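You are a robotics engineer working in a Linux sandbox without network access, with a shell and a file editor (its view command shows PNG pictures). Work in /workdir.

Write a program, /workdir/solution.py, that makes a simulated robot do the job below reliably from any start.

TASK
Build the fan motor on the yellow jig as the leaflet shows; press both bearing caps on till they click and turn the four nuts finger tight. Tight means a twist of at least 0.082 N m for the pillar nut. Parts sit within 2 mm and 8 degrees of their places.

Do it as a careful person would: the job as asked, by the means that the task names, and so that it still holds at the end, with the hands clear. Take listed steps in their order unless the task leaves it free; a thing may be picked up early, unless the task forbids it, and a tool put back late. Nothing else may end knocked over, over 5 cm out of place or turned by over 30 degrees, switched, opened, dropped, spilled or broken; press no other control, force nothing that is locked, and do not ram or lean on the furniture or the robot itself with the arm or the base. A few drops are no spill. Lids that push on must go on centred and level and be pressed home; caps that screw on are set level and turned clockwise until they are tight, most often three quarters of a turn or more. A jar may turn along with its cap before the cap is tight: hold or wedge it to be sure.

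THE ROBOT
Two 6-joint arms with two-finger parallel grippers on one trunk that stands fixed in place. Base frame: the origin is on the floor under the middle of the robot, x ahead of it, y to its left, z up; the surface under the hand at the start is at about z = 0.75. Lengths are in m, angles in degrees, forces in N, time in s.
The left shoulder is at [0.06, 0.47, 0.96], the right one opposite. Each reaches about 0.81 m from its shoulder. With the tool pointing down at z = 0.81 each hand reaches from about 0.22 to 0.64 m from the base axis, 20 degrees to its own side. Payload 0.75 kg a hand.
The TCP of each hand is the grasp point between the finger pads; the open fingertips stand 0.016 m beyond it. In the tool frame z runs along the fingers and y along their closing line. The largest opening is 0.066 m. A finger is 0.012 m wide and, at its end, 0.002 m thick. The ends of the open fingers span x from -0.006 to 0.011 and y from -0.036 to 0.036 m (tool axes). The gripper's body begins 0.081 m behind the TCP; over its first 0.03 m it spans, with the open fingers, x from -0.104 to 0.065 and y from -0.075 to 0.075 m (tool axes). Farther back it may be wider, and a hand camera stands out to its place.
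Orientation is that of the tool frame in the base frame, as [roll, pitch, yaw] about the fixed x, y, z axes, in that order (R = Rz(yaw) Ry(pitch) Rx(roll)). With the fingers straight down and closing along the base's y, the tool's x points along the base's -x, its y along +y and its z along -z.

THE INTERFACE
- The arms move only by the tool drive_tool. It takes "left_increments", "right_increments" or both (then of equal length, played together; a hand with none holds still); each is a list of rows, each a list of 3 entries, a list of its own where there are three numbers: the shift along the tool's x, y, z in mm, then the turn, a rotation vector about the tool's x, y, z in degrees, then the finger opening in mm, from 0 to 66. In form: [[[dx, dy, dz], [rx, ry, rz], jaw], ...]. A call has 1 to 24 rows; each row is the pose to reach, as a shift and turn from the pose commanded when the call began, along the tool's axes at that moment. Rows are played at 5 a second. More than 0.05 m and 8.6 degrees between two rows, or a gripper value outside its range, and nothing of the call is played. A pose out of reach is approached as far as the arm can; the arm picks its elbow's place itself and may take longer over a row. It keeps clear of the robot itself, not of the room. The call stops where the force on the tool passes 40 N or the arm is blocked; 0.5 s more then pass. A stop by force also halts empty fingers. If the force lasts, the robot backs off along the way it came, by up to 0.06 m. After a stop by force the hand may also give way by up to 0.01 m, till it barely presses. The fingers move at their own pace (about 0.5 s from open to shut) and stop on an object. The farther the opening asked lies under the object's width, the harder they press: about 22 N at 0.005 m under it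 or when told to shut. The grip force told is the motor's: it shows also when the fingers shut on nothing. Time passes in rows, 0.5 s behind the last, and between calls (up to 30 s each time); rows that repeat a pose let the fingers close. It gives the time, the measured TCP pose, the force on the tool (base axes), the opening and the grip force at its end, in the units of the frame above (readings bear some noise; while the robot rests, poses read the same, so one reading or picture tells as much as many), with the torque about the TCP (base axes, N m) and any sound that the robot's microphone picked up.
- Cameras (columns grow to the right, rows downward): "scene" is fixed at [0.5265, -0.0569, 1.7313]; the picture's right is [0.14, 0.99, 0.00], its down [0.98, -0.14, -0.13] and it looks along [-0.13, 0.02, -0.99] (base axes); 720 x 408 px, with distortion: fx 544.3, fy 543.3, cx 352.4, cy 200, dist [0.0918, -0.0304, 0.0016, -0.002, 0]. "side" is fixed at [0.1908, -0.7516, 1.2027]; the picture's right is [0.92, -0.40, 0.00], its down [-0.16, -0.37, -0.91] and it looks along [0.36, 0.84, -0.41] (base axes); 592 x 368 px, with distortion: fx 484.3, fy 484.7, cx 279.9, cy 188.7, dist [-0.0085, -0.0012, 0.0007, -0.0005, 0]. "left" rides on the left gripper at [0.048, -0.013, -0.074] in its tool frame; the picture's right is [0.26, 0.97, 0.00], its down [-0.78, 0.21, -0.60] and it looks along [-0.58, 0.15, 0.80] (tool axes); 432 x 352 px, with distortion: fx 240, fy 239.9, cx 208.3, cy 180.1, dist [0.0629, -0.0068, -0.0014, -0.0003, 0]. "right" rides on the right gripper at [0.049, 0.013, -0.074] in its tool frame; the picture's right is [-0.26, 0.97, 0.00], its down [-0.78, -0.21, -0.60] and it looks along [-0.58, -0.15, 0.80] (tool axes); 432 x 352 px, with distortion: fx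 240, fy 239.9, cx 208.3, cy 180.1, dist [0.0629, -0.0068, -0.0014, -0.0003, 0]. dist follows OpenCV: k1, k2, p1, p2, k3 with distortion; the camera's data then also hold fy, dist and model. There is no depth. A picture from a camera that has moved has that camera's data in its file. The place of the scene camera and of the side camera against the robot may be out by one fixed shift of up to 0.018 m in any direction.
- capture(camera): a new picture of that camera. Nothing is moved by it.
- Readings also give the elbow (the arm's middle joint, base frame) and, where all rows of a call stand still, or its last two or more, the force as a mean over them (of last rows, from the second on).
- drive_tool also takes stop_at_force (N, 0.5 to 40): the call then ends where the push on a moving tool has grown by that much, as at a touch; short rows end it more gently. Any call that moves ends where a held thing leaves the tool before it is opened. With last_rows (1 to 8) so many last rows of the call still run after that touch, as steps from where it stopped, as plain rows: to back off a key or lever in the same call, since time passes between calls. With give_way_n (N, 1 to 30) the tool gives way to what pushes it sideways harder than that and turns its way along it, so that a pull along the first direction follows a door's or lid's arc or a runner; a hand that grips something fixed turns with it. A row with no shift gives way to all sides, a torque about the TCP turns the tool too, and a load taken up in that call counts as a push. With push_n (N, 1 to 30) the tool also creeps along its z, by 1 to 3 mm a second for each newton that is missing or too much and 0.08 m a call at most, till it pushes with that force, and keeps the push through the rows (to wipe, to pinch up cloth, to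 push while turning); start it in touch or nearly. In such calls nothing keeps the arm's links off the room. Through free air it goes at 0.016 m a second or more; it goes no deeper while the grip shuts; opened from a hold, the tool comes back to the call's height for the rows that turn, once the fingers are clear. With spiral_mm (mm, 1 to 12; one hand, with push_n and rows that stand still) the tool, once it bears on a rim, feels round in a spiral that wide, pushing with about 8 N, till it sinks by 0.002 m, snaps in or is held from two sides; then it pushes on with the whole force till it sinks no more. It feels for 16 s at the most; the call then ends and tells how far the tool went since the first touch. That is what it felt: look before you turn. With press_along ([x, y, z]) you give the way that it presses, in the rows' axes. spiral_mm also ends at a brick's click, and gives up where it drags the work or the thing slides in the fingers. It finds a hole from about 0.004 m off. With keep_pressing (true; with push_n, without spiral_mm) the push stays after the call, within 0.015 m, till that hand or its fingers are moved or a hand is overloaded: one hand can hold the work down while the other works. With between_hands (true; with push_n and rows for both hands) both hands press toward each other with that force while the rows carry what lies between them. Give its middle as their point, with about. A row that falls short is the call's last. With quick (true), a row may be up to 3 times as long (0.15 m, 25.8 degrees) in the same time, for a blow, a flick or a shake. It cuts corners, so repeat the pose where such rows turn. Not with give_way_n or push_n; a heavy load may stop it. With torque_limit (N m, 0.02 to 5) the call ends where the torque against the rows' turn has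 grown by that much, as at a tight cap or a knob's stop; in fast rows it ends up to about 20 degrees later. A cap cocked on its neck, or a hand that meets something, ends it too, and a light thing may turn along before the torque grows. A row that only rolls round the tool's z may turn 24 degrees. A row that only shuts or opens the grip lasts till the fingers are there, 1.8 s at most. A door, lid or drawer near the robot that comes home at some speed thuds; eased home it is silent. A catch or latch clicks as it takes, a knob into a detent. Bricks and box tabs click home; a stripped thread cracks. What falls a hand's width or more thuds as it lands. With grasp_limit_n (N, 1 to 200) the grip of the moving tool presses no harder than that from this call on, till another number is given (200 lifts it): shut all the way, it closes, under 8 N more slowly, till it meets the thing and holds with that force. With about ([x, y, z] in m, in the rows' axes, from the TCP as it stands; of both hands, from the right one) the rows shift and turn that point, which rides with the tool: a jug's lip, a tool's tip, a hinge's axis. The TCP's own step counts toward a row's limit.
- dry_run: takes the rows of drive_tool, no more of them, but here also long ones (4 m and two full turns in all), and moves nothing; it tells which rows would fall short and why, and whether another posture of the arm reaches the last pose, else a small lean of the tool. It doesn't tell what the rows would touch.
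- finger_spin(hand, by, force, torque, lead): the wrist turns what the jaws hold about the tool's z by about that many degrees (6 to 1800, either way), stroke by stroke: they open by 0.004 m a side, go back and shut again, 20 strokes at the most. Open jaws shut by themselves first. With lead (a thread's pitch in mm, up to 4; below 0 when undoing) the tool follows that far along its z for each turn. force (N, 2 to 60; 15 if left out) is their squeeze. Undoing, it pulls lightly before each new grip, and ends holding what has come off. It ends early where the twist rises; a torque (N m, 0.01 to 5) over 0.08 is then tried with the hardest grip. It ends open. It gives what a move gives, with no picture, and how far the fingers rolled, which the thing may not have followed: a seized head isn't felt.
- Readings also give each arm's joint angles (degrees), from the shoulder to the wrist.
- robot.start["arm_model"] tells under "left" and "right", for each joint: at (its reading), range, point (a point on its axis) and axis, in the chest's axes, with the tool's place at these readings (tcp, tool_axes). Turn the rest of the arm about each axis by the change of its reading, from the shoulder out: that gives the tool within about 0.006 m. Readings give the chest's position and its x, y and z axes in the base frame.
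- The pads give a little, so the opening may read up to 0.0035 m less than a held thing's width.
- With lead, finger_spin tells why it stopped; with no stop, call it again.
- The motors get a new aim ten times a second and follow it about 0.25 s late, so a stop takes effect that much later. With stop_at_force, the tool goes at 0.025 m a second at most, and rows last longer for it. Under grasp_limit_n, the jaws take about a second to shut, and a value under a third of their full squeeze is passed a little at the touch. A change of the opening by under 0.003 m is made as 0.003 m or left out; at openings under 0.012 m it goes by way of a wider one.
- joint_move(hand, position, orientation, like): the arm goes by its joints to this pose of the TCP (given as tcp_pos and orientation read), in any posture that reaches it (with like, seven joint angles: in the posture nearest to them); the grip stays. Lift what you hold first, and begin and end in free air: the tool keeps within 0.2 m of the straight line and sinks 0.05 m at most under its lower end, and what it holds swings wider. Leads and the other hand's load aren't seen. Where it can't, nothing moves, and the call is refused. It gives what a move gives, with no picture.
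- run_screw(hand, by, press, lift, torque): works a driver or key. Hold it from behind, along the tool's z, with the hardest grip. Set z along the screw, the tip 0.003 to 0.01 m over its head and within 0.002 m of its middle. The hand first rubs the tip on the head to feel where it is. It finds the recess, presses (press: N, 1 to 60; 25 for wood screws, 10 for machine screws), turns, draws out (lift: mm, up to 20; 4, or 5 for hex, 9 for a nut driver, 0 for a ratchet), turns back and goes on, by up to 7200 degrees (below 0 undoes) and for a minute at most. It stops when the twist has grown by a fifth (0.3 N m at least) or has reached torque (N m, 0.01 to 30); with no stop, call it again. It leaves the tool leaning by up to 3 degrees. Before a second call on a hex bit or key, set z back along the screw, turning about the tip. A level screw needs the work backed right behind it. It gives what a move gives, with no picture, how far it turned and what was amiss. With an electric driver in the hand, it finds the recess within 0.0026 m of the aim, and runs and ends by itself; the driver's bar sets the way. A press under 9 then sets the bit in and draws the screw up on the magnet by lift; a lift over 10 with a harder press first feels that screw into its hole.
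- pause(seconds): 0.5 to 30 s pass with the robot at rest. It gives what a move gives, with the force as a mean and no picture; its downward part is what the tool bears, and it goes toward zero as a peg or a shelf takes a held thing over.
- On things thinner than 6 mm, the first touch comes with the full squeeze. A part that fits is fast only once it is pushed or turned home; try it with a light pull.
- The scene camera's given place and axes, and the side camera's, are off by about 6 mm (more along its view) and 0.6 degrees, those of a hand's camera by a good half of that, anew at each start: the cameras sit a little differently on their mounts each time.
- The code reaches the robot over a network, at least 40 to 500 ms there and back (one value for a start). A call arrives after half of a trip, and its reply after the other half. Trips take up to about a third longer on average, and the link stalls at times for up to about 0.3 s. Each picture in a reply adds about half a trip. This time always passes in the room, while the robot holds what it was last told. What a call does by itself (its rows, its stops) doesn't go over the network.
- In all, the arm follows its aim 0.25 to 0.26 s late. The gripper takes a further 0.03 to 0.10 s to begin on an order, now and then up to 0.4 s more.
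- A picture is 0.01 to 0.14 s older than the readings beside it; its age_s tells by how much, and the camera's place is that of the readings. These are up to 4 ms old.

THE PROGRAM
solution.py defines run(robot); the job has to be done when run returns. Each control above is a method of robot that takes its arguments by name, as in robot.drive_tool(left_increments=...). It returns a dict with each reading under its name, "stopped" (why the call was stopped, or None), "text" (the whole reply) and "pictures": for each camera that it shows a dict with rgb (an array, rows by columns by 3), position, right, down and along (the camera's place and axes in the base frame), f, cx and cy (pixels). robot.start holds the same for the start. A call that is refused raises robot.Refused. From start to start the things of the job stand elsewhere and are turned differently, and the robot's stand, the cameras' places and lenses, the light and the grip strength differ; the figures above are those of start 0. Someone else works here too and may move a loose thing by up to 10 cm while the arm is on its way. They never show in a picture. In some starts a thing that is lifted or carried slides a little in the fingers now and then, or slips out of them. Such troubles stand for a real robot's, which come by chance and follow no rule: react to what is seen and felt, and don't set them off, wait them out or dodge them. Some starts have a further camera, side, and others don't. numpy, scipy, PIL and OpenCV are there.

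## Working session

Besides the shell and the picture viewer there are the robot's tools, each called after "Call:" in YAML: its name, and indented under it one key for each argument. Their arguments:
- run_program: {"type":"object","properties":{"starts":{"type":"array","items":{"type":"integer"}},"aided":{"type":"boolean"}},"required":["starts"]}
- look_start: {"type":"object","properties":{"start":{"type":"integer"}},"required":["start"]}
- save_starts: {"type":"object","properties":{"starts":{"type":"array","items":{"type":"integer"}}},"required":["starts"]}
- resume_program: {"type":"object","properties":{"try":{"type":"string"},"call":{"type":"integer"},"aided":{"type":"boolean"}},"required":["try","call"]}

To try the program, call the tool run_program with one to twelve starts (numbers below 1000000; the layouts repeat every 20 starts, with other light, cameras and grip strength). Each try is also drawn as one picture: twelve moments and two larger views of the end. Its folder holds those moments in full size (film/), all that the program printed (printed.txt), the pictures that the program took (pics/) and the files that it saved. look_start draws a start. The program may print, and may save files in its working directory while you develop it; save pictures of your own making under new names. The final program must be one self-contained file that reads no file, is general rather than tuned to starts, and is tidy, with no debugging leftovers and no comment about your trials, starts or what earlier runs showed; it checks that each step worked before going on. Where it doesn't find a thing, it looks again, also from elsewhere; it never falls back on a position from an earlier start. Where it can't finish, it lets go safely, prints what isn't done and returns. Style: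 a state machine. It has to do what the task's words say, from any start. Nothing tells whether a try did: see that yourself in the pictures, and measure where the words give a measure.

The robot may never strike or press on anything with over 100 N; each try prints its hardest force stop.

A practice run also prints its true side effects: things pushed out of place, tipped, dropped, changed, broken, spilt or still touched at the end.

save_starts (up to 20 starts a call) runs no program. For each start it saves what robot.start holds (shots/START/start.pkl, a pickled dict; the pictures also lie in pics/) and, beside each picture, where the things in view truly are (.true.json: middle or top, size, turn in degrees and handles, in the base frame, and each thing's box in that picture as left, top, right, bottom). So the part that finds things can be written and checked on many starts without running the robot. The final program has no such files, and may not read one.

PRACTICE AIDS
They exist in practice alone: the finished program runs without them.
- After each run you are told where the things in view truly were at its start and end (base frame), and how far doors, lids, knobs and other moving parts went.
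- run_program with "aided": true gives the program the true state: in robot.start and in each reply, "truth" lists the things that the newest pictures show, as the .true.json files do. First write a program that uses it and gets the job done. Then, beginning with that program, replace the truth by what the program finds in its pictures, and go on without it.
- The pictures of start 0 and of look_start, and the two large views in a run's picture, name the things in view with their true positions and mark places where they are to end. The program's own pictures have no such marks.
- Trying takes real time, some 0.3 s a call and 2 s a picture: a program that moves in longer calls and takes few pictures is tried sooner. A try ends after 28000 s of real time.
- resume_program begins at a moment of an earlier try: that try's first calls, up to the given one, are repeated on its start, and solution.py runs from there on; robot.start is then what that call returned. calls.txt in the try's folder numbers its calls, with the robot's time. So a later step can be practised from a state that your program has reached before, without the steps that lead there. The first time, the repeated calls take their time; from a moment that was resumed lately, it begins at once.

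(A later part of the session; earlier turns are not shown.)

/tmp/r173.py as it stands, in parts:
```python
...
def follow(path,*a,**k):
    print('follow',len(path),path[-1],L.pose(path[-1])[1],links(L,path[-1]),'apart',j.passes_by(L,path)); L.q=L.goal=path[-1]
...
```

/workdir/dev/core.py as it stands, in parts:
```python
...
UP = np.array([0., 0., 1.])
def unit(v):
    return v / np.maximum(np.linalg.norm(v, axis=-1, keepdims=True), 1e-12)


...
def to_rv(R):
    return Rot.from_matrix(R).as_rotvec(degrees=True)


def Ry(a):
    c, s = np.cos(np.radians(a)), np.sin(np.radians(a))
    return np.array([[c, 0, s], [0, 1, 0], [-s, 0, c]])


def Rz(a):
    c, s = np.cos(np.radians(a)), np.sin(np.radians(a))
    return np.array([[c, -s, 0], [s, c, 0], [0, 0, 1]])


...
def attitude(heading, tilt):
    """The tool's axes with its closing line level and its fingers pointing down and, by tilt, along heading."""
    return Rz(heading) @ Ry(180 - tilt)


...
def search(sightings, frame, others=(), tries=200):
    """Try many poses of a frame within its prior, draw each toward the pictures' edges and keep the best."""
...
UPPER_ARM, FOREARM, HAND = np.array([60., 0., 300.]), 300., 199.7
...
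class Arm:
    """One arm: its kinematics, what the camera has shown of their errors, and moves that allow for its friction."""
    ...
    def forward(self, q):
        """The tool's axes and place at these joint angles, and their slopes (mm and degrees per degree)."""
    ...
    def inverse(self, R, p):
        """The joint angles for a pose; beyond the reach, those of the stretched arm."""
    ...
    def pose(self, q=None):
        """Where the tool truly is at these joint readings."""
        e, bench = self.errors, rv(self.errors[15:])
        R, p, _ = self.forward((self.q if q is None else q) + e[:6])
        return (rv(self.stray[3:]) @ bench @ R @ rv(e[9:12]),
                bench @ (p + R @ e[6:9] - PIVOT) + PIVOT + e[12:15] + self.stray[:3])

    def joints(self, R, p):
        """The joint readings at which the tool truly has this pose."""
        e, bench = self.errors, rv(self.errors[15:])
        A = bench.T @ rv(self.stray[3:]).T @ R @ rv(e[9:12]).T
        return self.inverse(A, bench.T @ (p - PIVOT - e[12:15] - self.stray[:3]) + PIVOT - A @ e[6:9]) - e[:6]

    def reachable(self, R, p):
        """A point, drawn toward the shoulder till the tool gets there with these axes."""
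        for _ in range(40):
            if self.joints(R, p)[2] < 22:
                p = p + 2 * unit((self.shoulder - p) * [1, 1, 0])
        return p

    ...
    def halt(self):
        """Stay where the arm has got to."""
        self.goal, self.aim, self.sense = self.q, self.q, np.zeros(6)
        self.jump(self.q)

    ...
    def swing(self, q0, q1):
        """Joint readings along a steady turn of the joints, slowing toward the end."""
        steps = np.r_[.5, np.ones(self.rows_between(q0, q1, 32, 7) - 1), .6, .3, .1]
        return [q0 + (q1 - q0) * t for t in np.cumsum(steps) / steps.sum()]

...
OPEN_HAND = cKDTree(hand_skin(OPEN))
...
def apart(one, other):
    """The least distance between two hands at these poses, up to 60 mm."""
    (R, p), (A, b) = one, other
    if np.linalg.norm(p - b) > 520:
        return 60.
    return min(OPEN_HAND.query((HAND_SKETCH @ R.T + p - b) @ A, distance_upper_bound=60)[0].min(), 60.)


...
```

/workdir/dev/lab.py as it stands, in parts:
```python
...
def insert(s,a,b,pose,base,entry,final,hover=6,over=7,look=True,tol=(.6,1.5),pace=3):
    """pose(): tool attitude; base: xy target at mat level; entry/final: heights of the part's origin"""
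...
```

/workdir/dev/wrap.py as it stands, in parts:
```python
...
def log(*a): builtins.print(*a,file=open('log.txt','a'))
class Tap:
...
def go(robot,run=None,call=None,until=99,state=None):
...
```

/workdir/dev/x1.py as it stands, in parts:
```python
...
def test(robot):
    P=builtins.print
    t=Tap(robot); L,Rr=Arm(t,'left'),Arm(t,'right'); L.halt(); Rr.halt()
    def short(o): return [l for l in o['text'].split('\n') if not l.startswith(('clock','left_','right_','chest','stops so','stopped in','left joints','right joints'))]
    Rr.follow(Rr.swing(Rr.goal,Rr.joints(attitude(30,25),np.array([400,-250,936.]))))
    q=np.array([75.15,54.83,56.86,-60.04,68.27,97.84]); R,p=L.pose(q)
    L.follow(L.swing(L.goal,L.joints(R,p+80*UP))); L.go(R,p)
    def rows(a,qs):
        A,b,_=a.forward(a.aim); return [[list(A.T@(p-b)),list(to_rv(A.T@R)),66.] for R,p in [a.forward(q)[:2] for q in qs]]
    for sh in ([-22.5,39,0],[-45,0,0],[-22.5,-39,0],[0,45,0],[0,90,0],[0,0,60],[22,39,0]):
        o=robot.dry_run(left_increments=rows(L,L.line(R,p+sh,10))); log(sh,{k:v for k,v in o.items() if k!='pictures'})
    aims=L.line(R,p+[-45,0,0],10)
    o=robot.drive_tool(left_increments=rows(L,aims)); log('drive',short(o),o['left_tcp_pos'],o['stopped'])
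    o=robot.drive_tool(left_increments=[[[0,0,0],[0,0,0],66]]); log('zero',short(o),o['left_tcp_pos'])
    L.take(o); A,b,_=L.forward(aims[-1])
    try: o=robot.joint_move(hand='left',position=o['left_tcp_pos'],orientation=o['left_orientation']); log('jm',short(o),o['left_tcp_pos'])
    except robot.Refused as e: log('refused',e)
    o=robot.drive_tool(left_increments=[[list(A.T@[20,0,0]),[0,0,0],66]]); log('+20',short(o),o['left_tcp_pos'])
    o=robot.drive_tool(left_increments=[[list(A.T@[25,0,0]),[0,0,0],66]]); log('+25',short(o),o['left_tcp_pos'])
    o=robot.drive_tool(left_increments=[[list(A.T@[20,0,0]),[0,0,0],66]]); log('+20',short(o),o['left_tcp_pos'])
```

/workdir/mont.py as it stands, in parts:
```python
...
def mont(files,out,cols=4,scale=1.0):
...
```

```bash
cd /workdir && sed -n 920,945p runs/059_start173/calls.txt; ls runs/059_start173/pics | tail -8; ls runs/059_start173/film; cat runs/060_start173/log.txt | cut -c1-700; ls runs/059_start173; cat mont.py
```

```text
920 1545.6 s drive_tool
921 1546.5 s drive_tool
922 1547.4 s drive_tool
923 1548.2 s drive_tool
924 1549.1 s drive_tool
925 1550.0 s drive_tool
926 1550.9 s drive_tool
927 1551.8 s drive_tool
928 1552.7 s drive_tool
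929 1553.6 s drive_tool
930 1554.5 s drive_tool
931 1555.3 s drive_tool
932 1556.2 s drive_tool
933 1557.1 s drive_tool
934 1558.0 s drive_tool
935 1558.9 s drive_tool
936 1559.8 s drive_tool
937 1560.7 s drive_tool
938 1561.6 s drive_tool
939 1562.5 s drive_tool
940 1563.3 s drive_tool
941 1564.2 s drive_tool
942 1565.1 s drive_tool
943 1566.0 s drive_tool
944 1566.9 s drive_tool
945 1567.8 s drive_tool
916_left.json
916_left.png
917_right.json
917_right.png
926_left.json
926_left.png
927_right.json
927_right.png
00_0s.png
01_61s.png
02_110s.png
03_160s.png
04_251s.png
05_397s.png
06_615s.png
07_808s.png
08_1004s.png
09_1178s.png
10_1460s.png
11_1718s.png
[-22.5, 39, 0] {'stopped': None, 'text': 'every row is in reach', 'every row is in reach': ''}
[-45, 0, 0] {'stopped': None, 'text': 'every row is in reach', 'every row is in reach': ''}
[-22.5, -39, 0] {'stopped': None, 'text': 'every row is in reach', 'every row is in reach': ''}
[0, 45, 0] {'stopped': None, 'text': 'every row is in reach', 'every row is in reach': ''}
[0, 90, 0] {'stopped': None, 'text': 'every row is in reach', 'every row is in reach': ''}
[0, 0, 60] {'stopped': None, 'text': 'every row is in reach', 'every row is in reach': ''}
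[22, 39, 0] {'stopped': None, 'text': 'every row is in reach', 'every row is in reach': ''}
drive [] [0.322, -0.0584, 0.8368] None
zero [] [0.3217, -0.0585, 0.8369]
jm [] [0.3214, -0.0576, 0.8327]
+20 [] [0.3408, -0.0526, 0.8272]
+25 [] [0.3661, -0.0518, 0.8262]
+20 [] [0.3847, -0.0524, 0.8253]
calls.txt
film
film.png
pics
printed.txt
solution.py
import sys,cv2,numpy as np,glob,os
def mont(files,out,cols=4,scale=1.0):
    ims=[]
    for f in files:
        i=cv2.imread(f) if isinstance(f,str) else f
        if scale!=1: i=cv2.resize(i,None,fx=scale,fy=scale,interpolation=cv2.INTER_CUBIC)
        if isinstance(f,str): cv2.putText(i,os.path.basename(f)[:-4],(3,14),0,0.5,(0,255,255),1)
        ims.append(i)
    h=max(i.shape[0] for i in ims); w=max(i.shape[1] for i in ims)
    rows=(len(ims)+cols-1)//cols
    M=np.zeros((rows*h,cols*w,3),np.uint8)
    for k,i in enumerate(ims): M[k//cols*h:k//cols*h+i.shape[0],k%cols*w:k%cols*w+i.shape[1]]=i
    cv2.imwrite(out,M)
if __name__=='__main__':
    mont(sys.argv[3:],'v/a.png',int(sys.argv[1]),float(sys.argv[2]))
```

```bash
cd /workdir && cat src/a_geo.py | head -70; cat dev/wrap.py
```

```text
"""Build the fan motor on the yellow jig.

The hands' cameras find the jig and the parts by fitting models of them to the edges in the pictures; the same fits
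correct the arms' readings. A state machine then takes the leaflet's steps in turn: it picks the part, centres it over
its guide under the other hand's camera, lowers it and checks its seat; it presses each cap till it clicks, and turns
each nut down till it withstands the twist. Lengths are in mm and angles in degrees.
"""
from contextlib import suppress
from enum import Enum, auto
from itertools import product
from typing import NamedTuple

import cv2
import numpy as np
from scipy.spatial import ConvexHull, cKDTree
from scipy.spatial.transform import Rotation as Rot


# ---- Geometry ----

UP = np.array([0., 0., 1.])


def unit(v):
    return v / np.maximum(np.linalg.norm(v, axis=-1, keepdims=True), 1e-12)


def rv(v):
    """The rotation matrix of a rotation vector in degrees."""
    return cv2.Rodrigues(np.radians(np.asarray(v, float)))[0]


def to_rv(R):
    return Rot.from_matrix(R).as_rotvec(degrees=True)


def Ry(a):
    c, s = np.cos(np.radians(a)), np.sin(np.radians(a))
    return np.array([[c, 0, s], [0, 1, 0], [-s, 0, c]])


def Rz(a):
    c, s = np.cos(np.radians(a)), np.sin(np.radians(a))
    return np.array([[c, -s, 0], [s, c, 0], [0, 0, 1]])


def wrap(a, period=360):
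    return (a + period / 2) % period - period / 2


def bearing(v):
    return np.degrees(np.arctan2(v[1], v[0]))


def slant(R):
    """How many degrees a frame's z leans from the vertical."""
    return np.degrees(np.arccos(np.clip(R[2, 2], -1, 1)))


def attitude(heading, tilt):
    """The tool's axes with its closing line level and its fingers pointing down and, by tilt, along heading."""
    return Rz(heading) @ Ry(180 - tilt)


def corners(k):
    return [(k, k), (-k, k), (-k, -k), (k, -k)]
"""dev wrapper round core.Job: logs, overlays, checkpoints"""
import pickle,sys,os,time,glob,traceback,builtins
from core import *
import core
np.set_printoptions(precision=2,suppress=True,linewidth=220)
def log(*a): builtins.print(*a,file=open('log.txt','a'))
class Tap:
    def __init__(s,robot,n=0): s.r=robot; s.n=n; s.start=robot.start; s.Refused=robot.Refused; s.clock=0
    def __getstate__(s): return dict(n=s.n,clock=s.clock)
    def __setstate__(s,d): s.__dict__.update(d)
    def __getattr__(s,k):
        if k.startswith('__') or k in('r','n','clock'): raise AttributeError(k)
        f=getattr(s.r,k)
        def g(**kw):
            try: o=f(**kw)
            except s.Refused as e:
                s.n+=COUNT_REFUSED; builtins.print(s.n,k,'REFUSED',str(e)[:150],file=open('trace.txt','a')); raise
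            s.n+=1
            if k!='capture':
                s.clock=o['clock']
                extra=[l for l in o['text'].split('\n') if not l.startswith(('clock','left_','right_','chest','stops so','stopped in','left joints','right joints'))]
                n=kw.get('hand') or ('left' if 'left_increments' in kw else 'right')
                builtins.print(s.n,k[:5],n[0],len(kw.get(n+'_increments',())),o['clock'],np.array(o[n+'_tcp_pos'])*1000,o[n+'_joint angles'],o[n+'_wrist_force'],o[n+'_wrist_torque'][2],o[n+'_finger_gap'],file=open('trace.txt','a'))
                s.__dict__.setdefault('rec',[]).append((o[n+'_wrist_torque'][2],o[n+'_finger_gap']*1000))
                if extra or o['stopped']: log('   !!',s.n,k,str(o['stopped'])[:120],str(extra)[:300])
            return o
        return g
COUNT_REFUSED=1
def draw(view,bodies,others=(),s=2,crop=None,gamma=.7,span=2,flip=True):
    im=cv2.resize((255*(view.rgb[...,::-1]/255.)**gamma).astype(np.uint8),None,fx=s,fy=s,interpolation=cv2.INTER_CUBIC)
    if bodies:
      e=Edges(view,bodies,others).seek(span); r=e.misses()
      for uv,w,m in zip(e.uv,e.weight/np.maximum(e.share,1e-6),r):
        c=(0,255,0) if w>.3 and abs(m)<.7 else ((0,255,255) if w>.3 else (255,0,255))
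        cv2.circle(im,tuple(np.round((uv+.5)*s-.5).astype(int)),0 if s<3 else 1,c,-1)
    if crop is not None:
        x,y,w,h=[int(v*s) for v in crop]; x=max(0,min(x,im.shape[1]-w)); y=max(0,min(y,im.shape[0]-h)); im=im[y:y+h,x:x+w]
    return np.ascontiguousarray(im[::-1,::-1]) if flip else im
View.__getstate__=lambda s:{k:v for k,v in s.__dict__.items() if k not in('img','gx','gy','nearest','tint','likenesses')}
def _set(s,d):
    s.__dict__.update(d); View.__init__(s,dict(rgb=s.rgb,f=s.focal[0],fy=s.focal[1],cx=s.centre[0],cy=s.centre[1],dist=s.dist),s.frame,s.screens)
View.__setstate__=_set
_settle=Arm.settle
def settle(a,*x,**k):
    n=a.robot.n; m=_settle(a,*x,**k); log('   ',a.robot.n,'settle',a.name[0],a.robot.n-n,m); return m
Arm.settle=settle
_sink=Arm.sink
def sink(a,d):
    p=a.pose()[1]; _sink(a,d); log('   ',a.robot.n,'sink',round(d,1),a.pose()[1]-p,'F',a.force)
Arm.sink=sink
def say(*a): log('>>>',*a); (builtins.print(*a) if 'is done' not in str(a) else None)
core.print=say
class Dev(Job):
    keep=True
    def see(s,arms,*loose):
        before=[(b.R.copy(),b.p.copy()) for b in loose]
        os.makedirs('see',exist_ok=True)
        views=super().see(arms,*loose); T=s.bench.things; J=s.bench.jig.p
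        t='    %d see'%s.robot.n
        for v in views:
            e=Edges(v,T).seek(1.5); d=v.tool.offset(); t+=' %s %.2f/%d sur %s %.1f'%(v.arm.name[0],*e.agreement(),d[:3].round(1),np.degrees(np.linalg.norm(d[3:])))
        for b,(R,p) in zip(loose,before):
            t+=' | %s %.2f %.2f %d moved %s %s at %s %s'%(b.name,*resemblance(views,b,T),(b.p-p).round(1),to_rv(b.R@R.T).round(0),(b.world()[1]-J).round(1),to_rv(b.world()[0]).round(0))
        log(t); s.last=views
        if s.keep: cv2.imwrite('see/%04d.jpg'%s.robot.n,np.hstack([draw(v,T) for v in views]),[1,88])
        return views
    def advance(s):
        if s.state in(State.CHOOSE,State.FIT,State.TIGHTEN,State.THREAD,State.RUN_DOWN,State.RECOVER,State.PRESS,State.CHECK):
            s.last=None; os.makedirs('st',exist_ok=True); pickle.dump(s,open('st/%d.pkl'%s.robot.n,'wb'))
        log(s.robot.n,'t=%d'%s.robot.clock,s.state.name,s.done,STEPS[min(s.done,18)].name)
        was=s.state; r=super().advance()
        if was is State.CHOOSE and r is State.PICK: p=s.plan; log('    plan %.2f'%p.score,p.arm.name,p.part.p,p.tilt,round(p.take),round(p.give),p.spot)
        if was in(State.SURVEY,State.FIND) and s.bench: log('    map',s.bench.jig.p,round(bearing(s.bench.jig.R[:,0]),1),s.bench.mat.p,s.bench.mat_half,'missing',s.bench.missing(),[(b.name,*b.p.round().astype(int).tolist()[:2]) for b in s.bench.loose()])
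        if s.done>=getattr(s,'until',99): return None
        return r
    def wrench(s):
        g=s.stroke; s.robot.rec=[]; r=super().wrench(); R=np.array(s.robot.rec[1:-1]).reshape(-1,2).T; log('   ',s.robot.n,'wrench',g.arm.name[0],np.round(g[1:]),'idle',round(s.idle,2),r,R[0],R[1].round(1)); return r
    def rehearse(s):
        r=super().rehearse(); log('   ',s.robot.n,'rehearsed',s.stroke.arm.name[0],np.round(s.stroke[1:]),s.stroke.arm.trim.ravel()); return r
    def straddle(s):
        log('   ',s.robot.n,'straddle',s.stroke.arm.miss(*s.nut_pose(s.stroke.first))); super().straddle()
    def let_go(s,arm,jaw):
        log('   ',s.robot.n,'release at',round(s.held_height(),1),'low',s.step.low,arm.force); super().let_go(arm,jaw)
    def sight_nut(s,h):
        super().sight_nut(h); log('   ',s.robot.n,'nut height',round(s.plan.part.p[2],2),round(bearing(s.plan.part.R[:,0])%60),np.round(resemblance(s.last,s.plan.part,s.bench.things),2),'jig',s.bench.jig.p[:2],round(bearing(s.bench.jig.R[:,0]),1))
    def wiggle(s,p,*a):
        h=s.held_height(); super().wiggle(p,*a); log('   ',s.robot.n,'wiggled',round(h,1),'->',round(s.held_height(),1),s.plan.arm.force)
def upgrade(j):
    for k,v in dict(source=None,margin=14,drag=np.zeros(3),trouble=Lost if getattr(j,'lost',0) else Trouble).items(): j.__dict__.setdefault(k,v)
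    j.bench.__dict__.setdefault('inspected',[])
def go(robot,run=None,call=None,until=99,state=None):
    if run:
        j=pickle.load(open(glob.glob('/workdir/runs/%s*'%run)[0]+'/st/%d.pkl'%call,'rb')); t=j.robot; t.r,t.start,t.Refused=robot,robot.start,robot.Refused
        for b in j.bench.things: b.shape=KINDS[b.name].shape
        if 'built' in j.bench.__dict__:
            for b in j.bench.__dict__.pop('built')[1:]: b.move_to(j.bench.jig)
        upgrade(j)
        if state: j.state=State[state]
    else: j=Dev(Tap(robot))
    j.until=until
    try: j.run()
    except Exception: log(traceback.format_exc()); builtins.print(traceback.format_exc()[-700:])
    builtins.print('END',j.robot.n,j.robot.clock,'done',j.done)
def load(robot,run,call):
    j=pickle.load(open(glob.glob('/workdir/runs/%s*'%run)[0]+'/st/%d.pkl'%call,'rb')); t=j.robot; t.r,t.start,t.Refused=robot,robot.start,robot.Refused
    for b in j.bench.things: b.shape=KINDS[b.name].shape
    return j
```

```bash
cd /workdir && grep -n capture runs/059_start173/calls.txt | tail -4; n=$(grep -n capture runs/059_start173/calls.txt | tail -1 | cut -d: -f1); sed -n "$((n-12)),$((n+22))p" runs/059_start173/calls.txt; python3 mont.py 2 1.5 runs/059_start173/film/10_1460s.png runs/059_start173/film/11_1718s.png runs/059_start173/pics/926_left.png runs/059_start173/pics/927_right.png
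```

```text
855:855 1485.8 s capture
856:856 1486.0 s capture
865:865 1493.3 s capture
866:866 1493.4 s capture
854 1485.8 s joint_move
855 1485.8 s capture
856 1486.0 s capture
857 1487.3 s joint_move
858 1488.1 s joint_move
859 1489.0 s joint_move
860 1489.8 s joint_move
861 1490.7 s joint_move
862 1491.5 s joint_move
863 1492.3 s joint_move
864 1493.2 s joint_move
865 1493.3 s capture
866 1493.4 s capture
867 1495.0 s drive_tool
868 1498.5 s drive_tool
869 1499.7 s drive_tool
870 1501.1 s drive_tool
871 1502.0 s drive_tool
872 1502.9 s drive_tool
873 1503.8 s drive_tool
874 1504.7 s drive_tool
875 1505.6 s drive_tool
876 1506.5 s drive_tool
877 1507.3 s drive_tool
878 1508.2 s drive_tool
879 1509.1 s drive_tool
880 1510.0 s drive_tool
881 1510.9 s drive_tool
882 1511.8 s drive_tool
883 1512.7 s drive_tool
884 1513.5 s drive_tool
885 1514.4 s drive_tool
886 1515.3 s drive_tool
887 1516.2 s drive_tool
888 1517.1 s drive_tool
```

View /workdir/v/a.png

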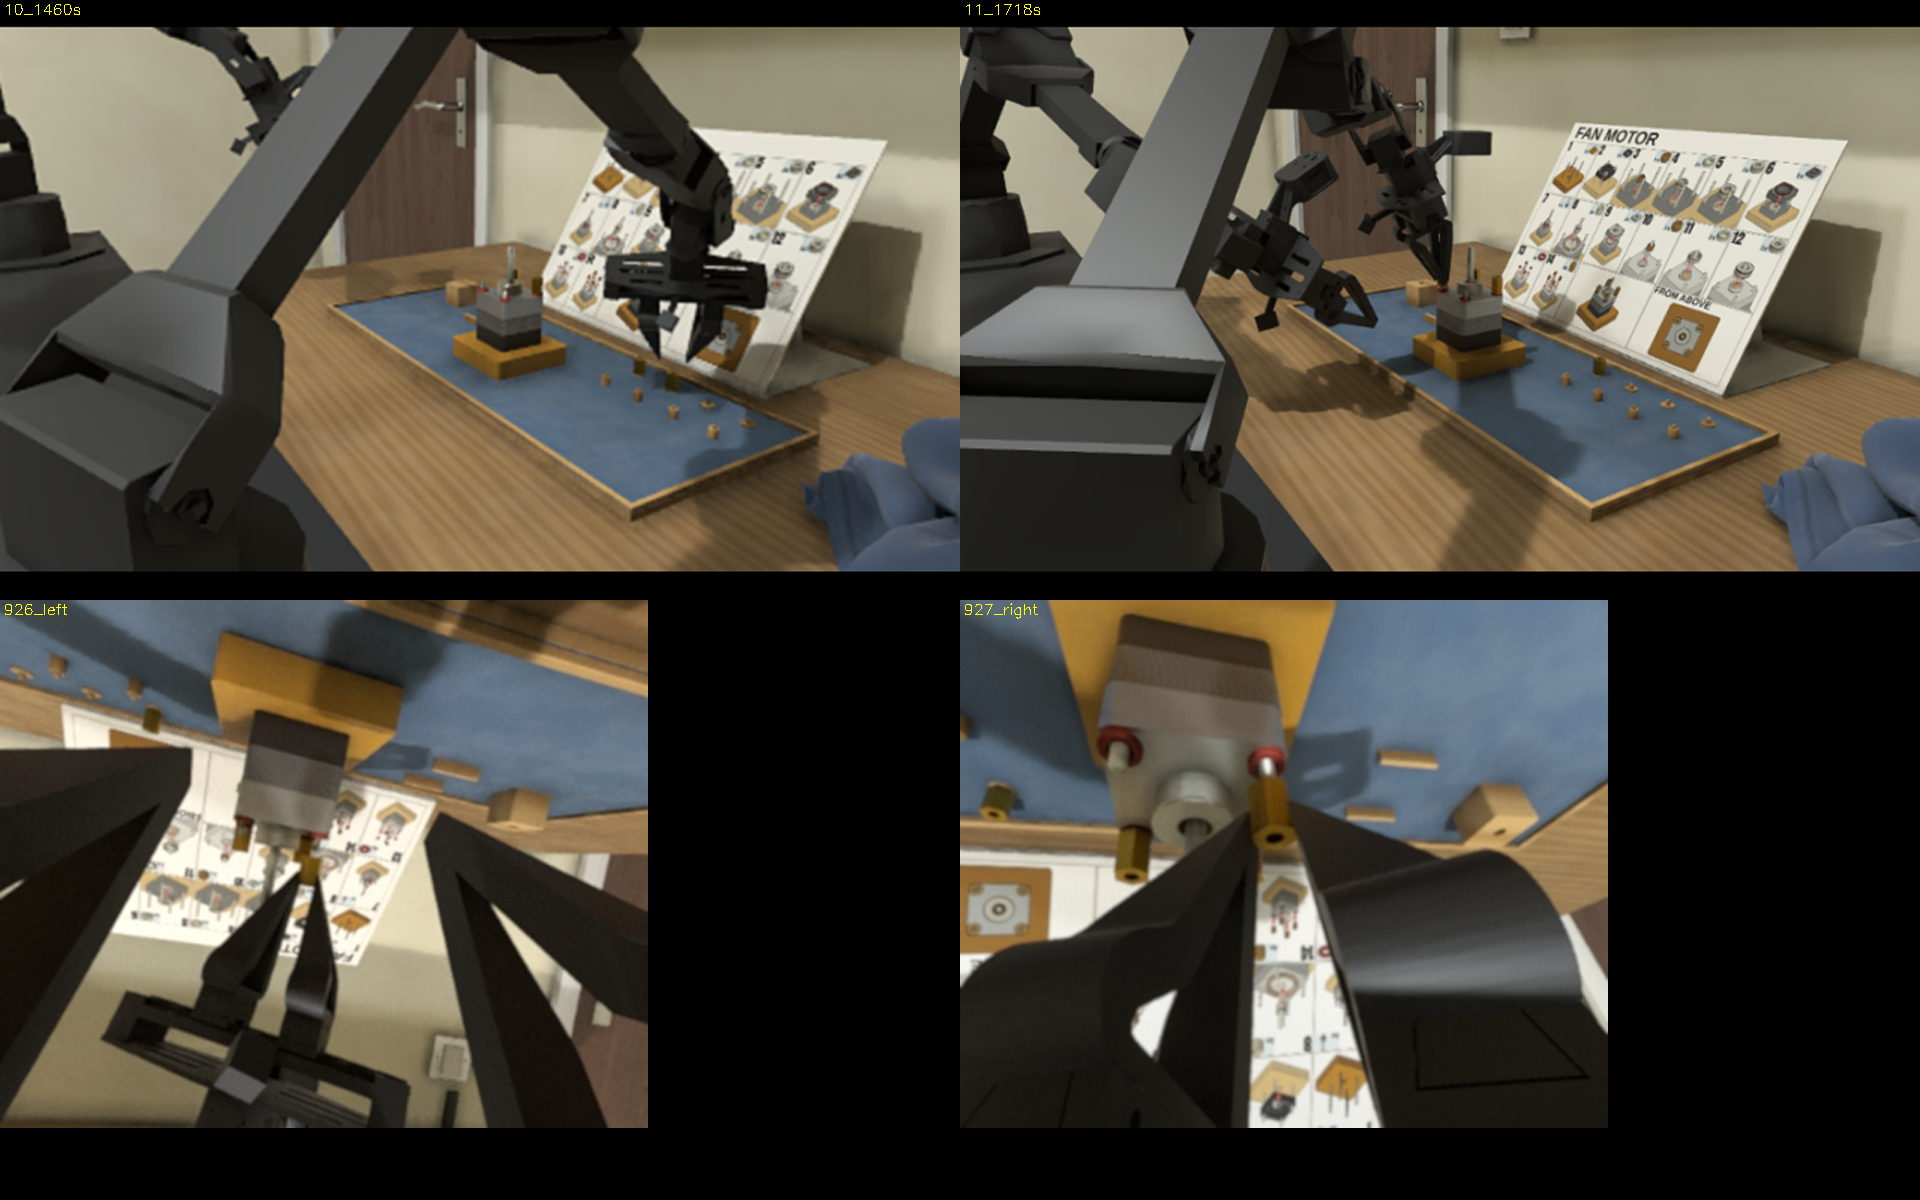

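```bash
cd /workdir && cat > dev/x2.py <<'EOF'
from wrap import *
def links(a,q):
    s=a.side; R1=Rz(s*q[0]); e=a.shoulder+R1@Ry(q[1])@UPPER_ARM; w=e+(R1@Ry(q[1]+q[2]))[:,2]*FOREARM; return e,w
def seg(X,e,w):
    t=np.clip((X-e)@(w-e)/((w-e)@(w-e)),0,1); d=np.linalg.norm(X-e-t[:,None]*(w-e),axis=1); k=d.argmin(); return round(d[k],1),round(t[k],2),k
def dists(a,qa,b,qb):
    R,p,_=a.forward(qa); A,c,_=b.forward(qb); H=OPEN_HAND.data
    d1=seg(H@R.T+p,*links(b,qb)); d2=seg(H@A.T+c,*links(a,qa)); d3=seg(np.linspace(*links(a,qa),30),*links(b,qb))
    return 'hh %.0f hand-fore %s %s fore-hand %s %s ff %s'%(apart((R,p),(A,c)),d1[:2],H[d1[2]].round(),d2[:2],H[d2[2]].round(),d3[:2])
def test(robot):
    t=Tap(robot); L,Rr=Arm(t,'left'),Arm(t,'right'); L.halt(); Rr.halt()
    def short(o): return [l for l in o['text'].split('\n') if not l.startswith(('clock','left_','right_','chest','stops so','stopped in','left joints','right joints'))]
    Rr.follow(Rr.swing(Rr.goal,Rr.joints(attitude(30,25),np.array([400,-250,936.]))))
    q=np.array([75.15,54.83,56.86,-60.04,68.27,97.84]); R,p=L.pose(q); p=p+15*UP
    L.follow(L.swing(L.goal,L.joints(R,p+80*UP))); L.go(R,p)
    def rows(a,qs):
        A,b,_=a.forward(a.aim); return [[list(A.T@(p-b)),list(to_rv(A.T@R)),66.] for R,p in [a.forward(q)[:2] for q in qs]]
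    def probe():
        log('now',dists(L,L.aim,Rr,Rr.aim))
        A,b,_=L.forward(L.aim)
        for d in ([0,0,1],[-1,0,0],[0,1,0],[0,-1,0],[1,0,0],[-1,1,0],[-1,1,1],[0,1,1],[-1,0,1],[-1,-1,0],[0,-1,1]):
            d=unit(np.array(d,float)); qs=[L.inverse(A,b+d*5*k) for k in range(1,25)]
            o=robot.dry_run(left_increments=rows(L,qs)); m=re.search(r'row (\d+)',o['text'])
            k=int(m.group(1))-1 if m else 23
            log(d,o['text'][:230].replace('\n',' '),'||',k,dists(L,qs[k],Rr,Rr.aim))
    import re
    for qr in ([52.2,56.2,37.3,-24.1,78.2,67.6],):
        A,b=Rr.pose(np.array(qr)); b=b+15*UP
        try:
            Rr.follow(Rr.swing(Rr.goal,Rr.joints(A,Rr.reachable(A,b+50*UP)))); Rr.go(A,b)
        except Exception as e: log('exc',repr(e)[:200])
        probe()
    A,b,_=L.forward(L.aim)
    o=robot.drive_tool(left_increments=rows(L,[L.inverse(A,b+UP*10*k) for k in range(1,9)])); log('aim0',b,'drive',short(o),o['left_tcp_pos'],o['stopped'])
    o=robot.drive_tool(left_increments=[[[0,0,0],[0,0,0],66]]); log('zero',short(o),o['left_tcp_pos'])
    try: o=robot.joint_move(hand='left',position=o['left_tcp_pos'],orientation=o['left_orientation']); log('jm',short(o),o['left_tcp_pos'])
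    except robot.Refused as e: log('refused',e)
    for k in range(4):
        o=robot.drive_tool(left_increments=[[list(A.T@[0,0,-15]),[0,0,0],66]]); log('-15',short(o),o['left_tcp_pos'])
        if o['left_tcp_pos'][2]<.855: break
EOF
cat > solution.py <<'EOF'
import sys; sys.path.insert(0,'/workdir/dev')
from x2 import test
def run(robot): test(robot)
EOF
python3 mont.py 4 1.1 $(ls runs/059_start175/pics/*.png | awk -F/ '{n=$NF+0; if (n>=100 && n<=135) print}')
```

```text
(no output)
```

Call:
run_program:
  starts: [173]

```text
start 173: the program ran to its end; ended at 20 s after 22 calls; force stops 0; side effects: none; picture: runs/061_start173/film.png
truly, at the start (base frame, m): rear end bell middle [0.475, 0.075, 0.768], turned -90.0 degrees; front end bell middle [0.475, -0.195, 0.769], turned -90.0 degrees; stator middle [0.585, 0.075, 0.778], turned -90.0 degrees; armature middle [0.595, 0.165, 0.825], turned -90.0 degrees; nylon spacer middle [0.595, 0.215, 0.764], turned -90.0 degrees; shaft bush middle [0.455, 0.155, 0.763], turned -90.0 degrees; felt ring middle [0.455, 0.208, 0.762], turned -90.0 degrees; shaft bush middle [0.455, -0.275, 0.763], turned -90.0 degrees; felt ring middle [0.455, -0.328, 0.762], turned -90.0 degrees; fibre washer middle [0.57, -0.175, 0.769], turned -90.0 degrees; fibre washer middle [0.57, -0.223, 0.769], turned -90.0 degrees; fibre washer middle [0.57, -0.271, 0.769], turned -90.0 degrees; fibre washer middle [0.57, -0.319, 0.769], turned -90.0 degrees; bearing cap middle [0.515, 0.175, 0.764], turned -90.0 degrees; bearing cap middle [0.515, -0.295, 0.764], turned -90.0 degrees; pillar nut middle [0.62, -0.175, 0.769], turned -90.0 degrees
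truly, at the end (base frame, m): rear end bell middle [0.475, 0.075, 0.768], turned -90.0 degrees; front end bell middle [0.475, -0.195, 0.769], turned -90.0 degrees; stator middle [0.585, 0.075, 0.778], turned -90.0 degrees; armature middle [0.595, 0.165, 0.825], turned -90.0 degrees; nylon spacer middle [0.595, 0.215, 0.764], turned -90.0 degrees; shaft bush middle [0.455, 0.155, 0.763], turned -90.0 degrees; felt ring middle [0.455, 0.208, 0.762], turned -90.0 degrees; shaft bush middle [0.455, -0.275, 0.763], turned -90.0 degrees; felt ring middle [0.455, -0.328, 0.762], turned -90.0 degrees; fibre washer middle [0.57, -0.175, 0.769], turned -90.0 degrees; fibre washer middle [0.57, -0.223, 0.769], turned -90.0 degrees; fibre washer middle [0.57, -0.271, 0.769], turned -90.0 degrees; fibre washer middle [0.57, -0.319, 0.769], turned -90.0 degrees; bearing cap middle [0.515, 0.175, 0.764], turned -90.0 degrees; bearing cap middle [0.515, -0.295, 0.764], turned -90.0 degrees; pillar nut middle [0.62, -0.175, 0.769], turned -90.0 degrees
```

View /workdir/v/a.png

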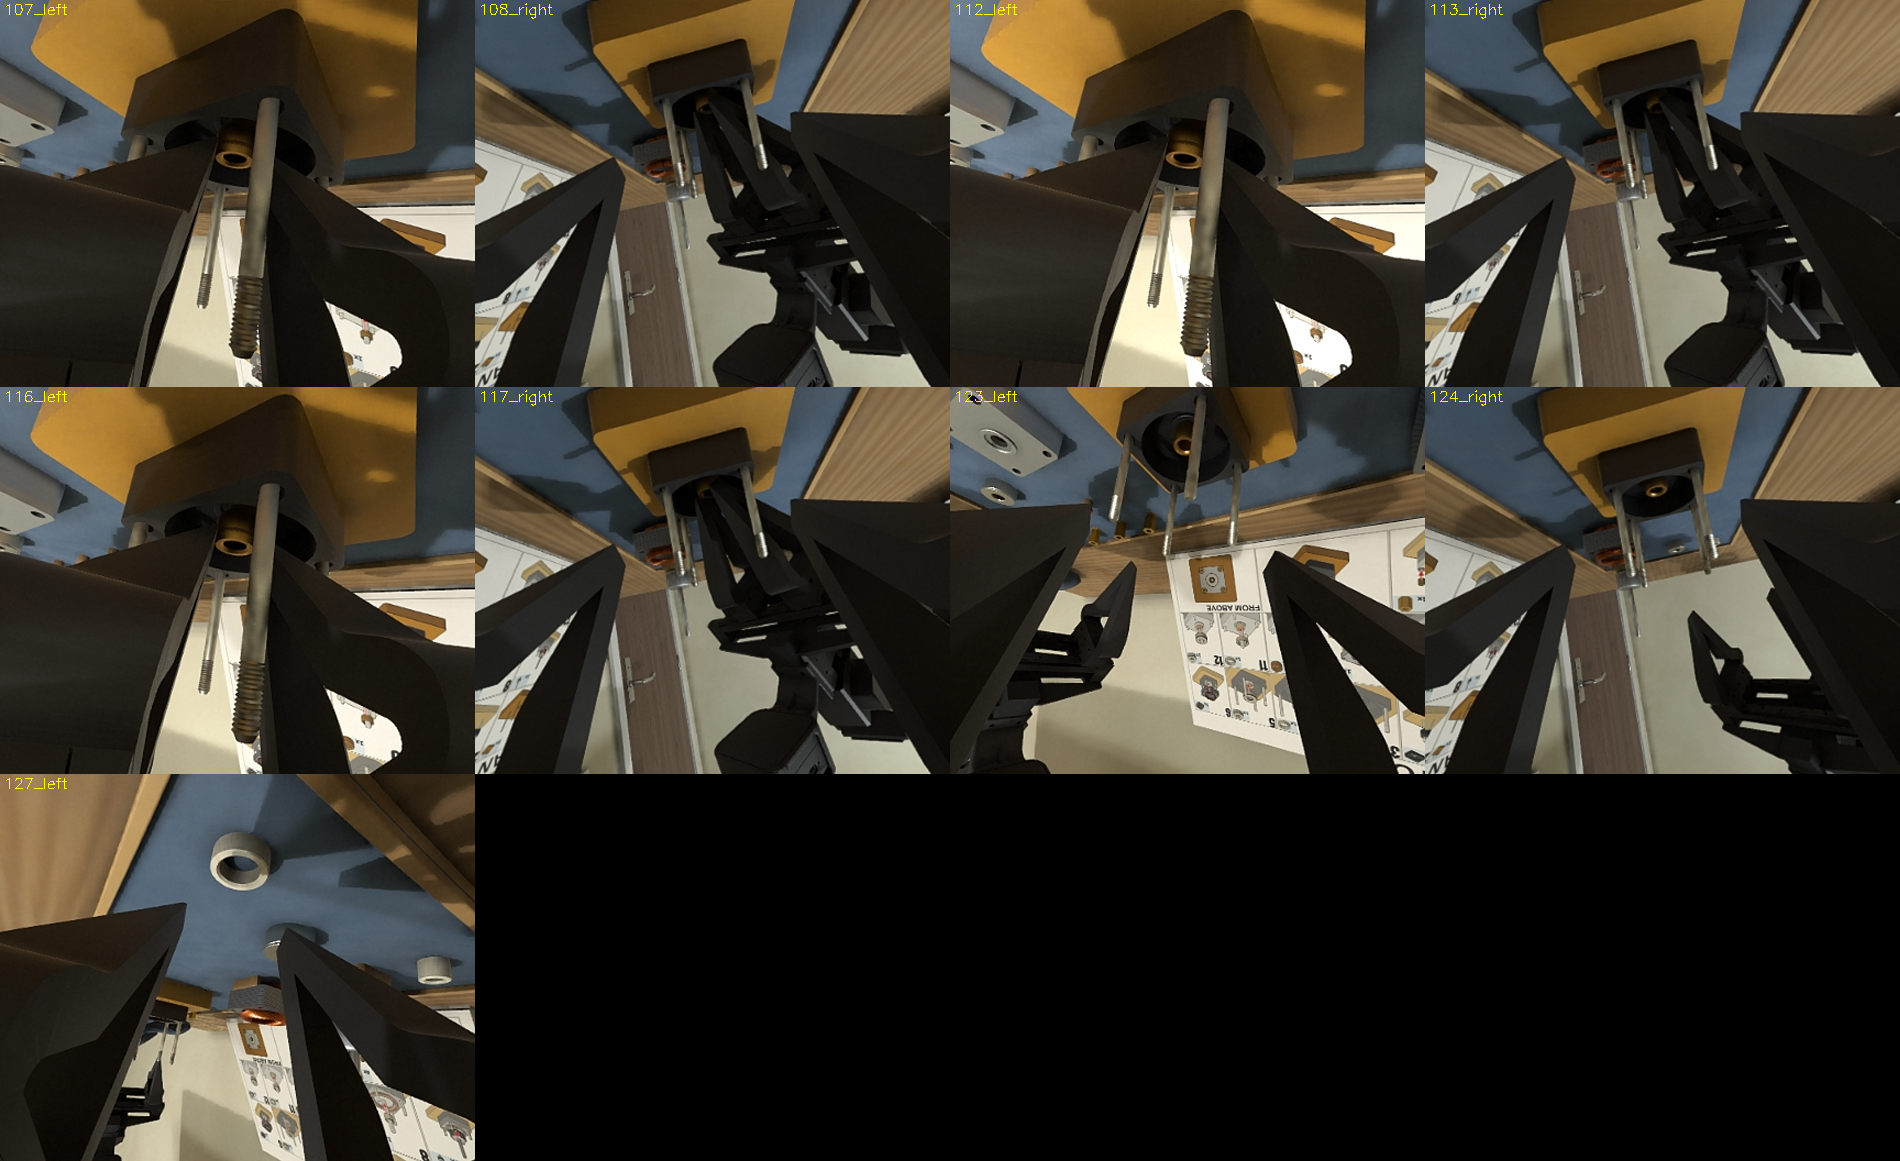

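```bash
cd /workdir && cut -c1-420 runs/061_start173/log.txt; cat runs/061_start173/printed.txt | tail -5
```

```text
now hh 48 hand-fore (np.float64(45.0), np.float64(0.54)) [-105.  -28. -142.] fore-hand (np.float64(192.6), np.float64(0.91)) [  35.  -35. -230.] ff (np.float64(158.6), np.float64(0.41))
[0. 0. 1.] left hand would fall short: row 1, 2, 3, 4, 5, 6, 7, 8, 9, 10, 11, 12, 13, 14, 15, 16, 17, 18, 19, 20, 21, 22, 23, 24 (row 1: the arm would meet the other arm; short by 0.004 m and 0.0 degrees; no clear posture reaches the last po || 0 hh 46 hand-fore (np.float64(41.3), np.float64(0.54)) [-105.  -28. -142.] fore-hand (np.float64(190.4), np.float64(0.92)) [  35.  -35. -230.] ff (np.float64(155.9), np.float6
[-1.  0.  0.] every row is in reach || 23 hh 60 hand-fore (np.float64(112.3), np.float64(0.38)) [-105.  -28.  -95.] fore-hand (np.float64(293.6), np.float64(0.78)) [  35.  -35. -240.] ff (np.float64(243.7), np.float64(0.16))
[0. 1. 0.] every row is in reach || 23 hh 59 hand-fore (np.float64(94.1), np.float64(0.94)) [-105.  -28.  -95.] fore-hand (np.float64(202.8), np.float64(1.0)) [  35.   15. -230.] ff (np.float64(223.3), np.float64(0.72))
[ 0. -1.  0.] left hand would fall short: row 19, 22, 24 (row 19: joint 2 at its end (1 is at the shoulder); short by 0.003 m and 0.0 degrees; another posture of the arm reaches the last pose) || 18 hh 60 hand-fore (np.float64(34.3), np.float64(0.38)) [-105.  -28. -150.] fore-hand (np.float64(214.4), np.float64(0.86)) [  34.  -34. -221.] ff (np.float64(141.6), np.float64(0.25))
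[1. 0. 0.] every row is in reach || 23 hh 2 hand-fore (np.float64(37.3), np.float64(0.92)) [-105.   28. -150.] fore-hand (np.float64(84.9), np.float64(1.0)) [ 68. -28. -98.] ff (np.float64(94.6), np.float64(0.65))
[-0.71  0.71  0.  ] every row is in reach || 23 hh 60 hand-fore (np.float64(132.8), np.float64(0.68)) [-105.  -28.  -95.] fore-hand (np.float64(270.6), np.float64(0.99)) [  35.  -35. -240.] ff (np.float64(266.1), np.float64(0.46))
[-0.58  0.58  0.58] left hand would fall short: row 2, 3, 4, 5, 6, 7, 8, 9, 10, 11, 12, 13, 14, 15, 16, 17, 18, 19, 20, 21, 22, 23, 24 (row 2: the arm would meet the other arm; short by 0.006 m and 0.0 degrees; another posture of the arm reaches the  || 1 hh 51 hand-fore (np.float64(46.1), np.float64(0.56)) [-105.  -28. -134.] fore-hand (np.float64(194.4), np.float64(0.93)) [  35.  -35. -230.] ff (np.float64(162.5), 
[0.   0.71 0.71] left hand would fall short: row 1, 2, 3, 4, 5, 6, 7, 8, 9, 10, 11, 12, 13, 14, 15, 16, 17, 18, 19, 20, 21, 22, 23, 24 (row 1: the arm would meet the other arm; short by 0.003 m and 0.0 degrees; another posture of the arm reaches t || 0 hh 47 hand-fore (np.float64(43.9), np.float64(0.55)) [-105.  -28. -142.] fore-hand (np.float64(190.7), np.float64(0.92)) [  35.  -35. -230.] ff (np.float64(158.5), np.
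[-0.71  0.    0.71] left hand would fall short: row 2, 3, 4, 5, 6, 7, 8, 9, 10, 11, 12, 13, 14, 15, 16, 17, 18, 19, 20, 21, 22, 23, 24 (row 2: the arm would meet the other arm; short by 0.006 m and 0.0 degrees; another posture of the arm reaches the  || 1 hh 51 hand-fore (np.float64(43.4), np.float64(0.54)) [-105.  -28. -134.] fore-hand (np.float64(195.5), np.float64(0.9)) [  35.  -35. -240.] ff (np.float64(159.7), n
[-0.71 -0.71  0.  ] left hand would fall short: row 19, 21, 22, 24 (row 19: joint 2 at its end (1 is at the shoulder); short by 0.005 m and 0.0 degrees; another posture of the arm reaches the last pose) || 18 hh 60 hand-fore (np.float64(56.9), np.float64(0.27)) [-105.  -28. -126.] fore-hand (np.float64(262.0), np.float64(0.79)) [  35.  -35. -240.] ff (np.float64(173.5), np.float64(0.11))
[ 0.   -0.71  0.71] left hand would fall short: row 1, 2, 3, 4, 5, 6, 7, 8, 9, 10, 11, 12, 13, 14, 15, 16, 17, 18, 19, 20, 21, 22, 23, 24 (row 1: the arm would meet the other arm; short by 0.003 m and 0.0 degrees; no clear posture reaches the last po || 0 hh 47 hand-fore (np.float64(40.9), np.float64(0.53)) [-105.  -28. -142.] fore-hand (np.float64(191.5), np.float64(0.91)) [  35.  -35. -230.] ff (np.float64(154.9), 
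aim0 [366.61 -64.27 879.61] drive ['left hand out of reach, approached as far as the arm can: row 1 (row 1: the arm would meet the other arm; short by 0.009 m and 0.0 degrees)'] [0.3659, -0.0615, 0.8713] None
zero [] [0.3659, -0.0615, 0.8712]
jm [] [0.365, -0.0604, 0.866]
-15 [] [0.3646, -0.0594, 0.8508]
```

```bash
cd /workdir && ls runs/059_start175/pics/*.png | awk -F/ '{print $NF}' | tr '\n' ' '; cat > /tmp/c.py <<'EOF'
import cv2,sys,numpy as np
sys.path.insert(0,'/workdir')
from mont import mont
def crop(f,x,y,w=90,s=5):
    i=cv2.imread(f)[y-w//2:y+w//2,x-w//2:x+w//2]; i=(255*(i/255.)**.6).astype(np.uint8)
    return cv2.resize(i,None,fx=s,fy=s,interpolation=cv2.INTER_CUBIC)[::-1,::-1].copy()
d='/workdir/runs/059_start175/pics/'
mont([crop(d+'123_left.png',213,52),crop(d+'124_right.png',210,92),crop(d+'116_left.png',213,135),crop(d+'117_right.png',208,92)],'/workdir/v/a.png',4)
EOF
python3 /tmp/c.py; cat runs/059_start175/printed.txt
```

```text
000_left.png 000_right.png 000_scene.png 000_side.png 003_scene.png 005_left.png 009_right.png 012_left.png 013_right.png 017_left.png 018_right.png 021_left.png 028_left.png 031_left.png 037_left.png 042_right.png 049_right.png 053_left.png 054_right.png 062_left.png 064_right.png 067_left.png 068_right.png 072_left.png 073_right.png 081_left.png 082_right.png 086_left.png 093_left.png 097_left.png 098_right.png 107_left.png 108_right.png 112_left.png 113_right.png 116_left.png 117_right.png 123_left.png 124_right.png 127_left.png 136_left.png 139_left.png 140_right.png 145_left.png 146_right.png 153_left.png 154_right.png 155_left.png 156_right.png 159_left.png 160_right.png 161_left.png 162_right.png 165_left.png 166_right.png 168_left.png 169_right.png 178_left.png 179_right.png 180_left.png 181_right.png 188_left.png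 189_right.png 190_left.png 191_right.png 197_left.png 198_right.png 199_left.png 200_right.png 205_left.png 206_right.png 207_left.png 208_right.png 217_left.png 218_right.png 219_left.png 220_right.png 225_left.png 226_right.png 227_left.png 228_right.png 231_left.png 232_right.png 233_left.png 234_right.png 243_left.png 244_right.png 245_left.png 246_right.png 250_left.png 251_right.png 252_left.png 253_right.png 256_left.png 257_right.png 258_left.png 259_right.png 265_left.png 266_right.png 267_left.png 268_right.png 272_left.png 273_right.png 274_left.png 275_right.png 282_left.png 283_right.png 284_left.png 285_right.png 298_left.png 299_right.png 300_left.png 301_right.png 307_left.png 308_right.png 309_left.png 310_right.png 315_left.png 316_right.png 317_left.png 318_right.png 327_left.png 328_right.png 329_left.png 330_right.png 337_left.png 338_right.png 339_left.png 340_right.png 347_left.png 348_right.png 349_left.png 350_right.png 363_left.png 364_right.png 365_left.png 366_right.png 371_left.png 372_right.png 373_left.png 374_right.png 384_left.png 385_right.png 386_left.png 387_right.png 393_left.png 394_right.png 395_left.png 396_right.png 403_left.png 404_right.png 405_left.png 406_right.png 411_left.png 412_right.png 413_left.png 414_right.png 427_left.png 428_right.png 429_left.png 430_right.png 436_left.png 437_right.png 438_left.png 439_right.png 442_left.png 443_right.png 444_left.png 445_right.png 451_left.png 452_right.png 453_left.png 454_right.png 464_left.png 465_right.png 466_left.png 467_right.png 477_left.png 478_right.png 479_left.png 480_right.png 485_left.png 486_right.png 487_left.png 488_right.png 496_left.png 497_right.png 498_left.png 499_right.png 512_left.png 513_right.png 514_left.png 515_right.png 524_left.png 525_right.png 526_left.png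 527_right.png 537_left.png 538_right.png 539_left.png 540_right.png 545_left.png 546_right.png 547_left.png 548_right.png 558_left.png 559_right.png 560_left.png 561_right.png 571_left.png 572_right.png 573_left.png 574_right.png 586_left.png 587_right.png 588_left.png 589_right.png 599_left.png 600_right.png 601_left.png 602_right.png 611_left.png 612_right.png 613_left.png 614_right.png 626_left.png 627_right.png 628_left.png 629_right.png 639_left.png 640_right.png 641_left.png 642_right.png 651_left.png 652_right.png 653_left.png 654_right.png 659_left.png 660_right.png 661_left.png 662_right.png 673_left.png 674_right.png 675_left.png 676_right.png 685_left.png 686_right.png 687_left.png 688_right.png 697_left.png 698_right.png 699_left.png 700_right.png 713_left.png 714_right.png 715_left.png 716_right.png 721_left.png 722_right.png 723_left.png 724_right.png 730_left.png 731_right.png 732_left.png 733_right.png step 1 is done: rear bell
step 2 is done: bush
fit, step 3: the felt does not go on
fit, step 3: the felt does not go on
fit, step 3: the felt does not go on
fit, step 3: the felt does not go on
fit, step 3: the felt does not go on
fit, step 3: the felt does not go on
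fit, step 3: the felt does not go on
fit, step 3: the felt does not go on
not done: felt, cap, stator, armature, spacer, front bell, bush, felt, cap, washer, washer, washer, washer, nut, nut, nut, nut
```

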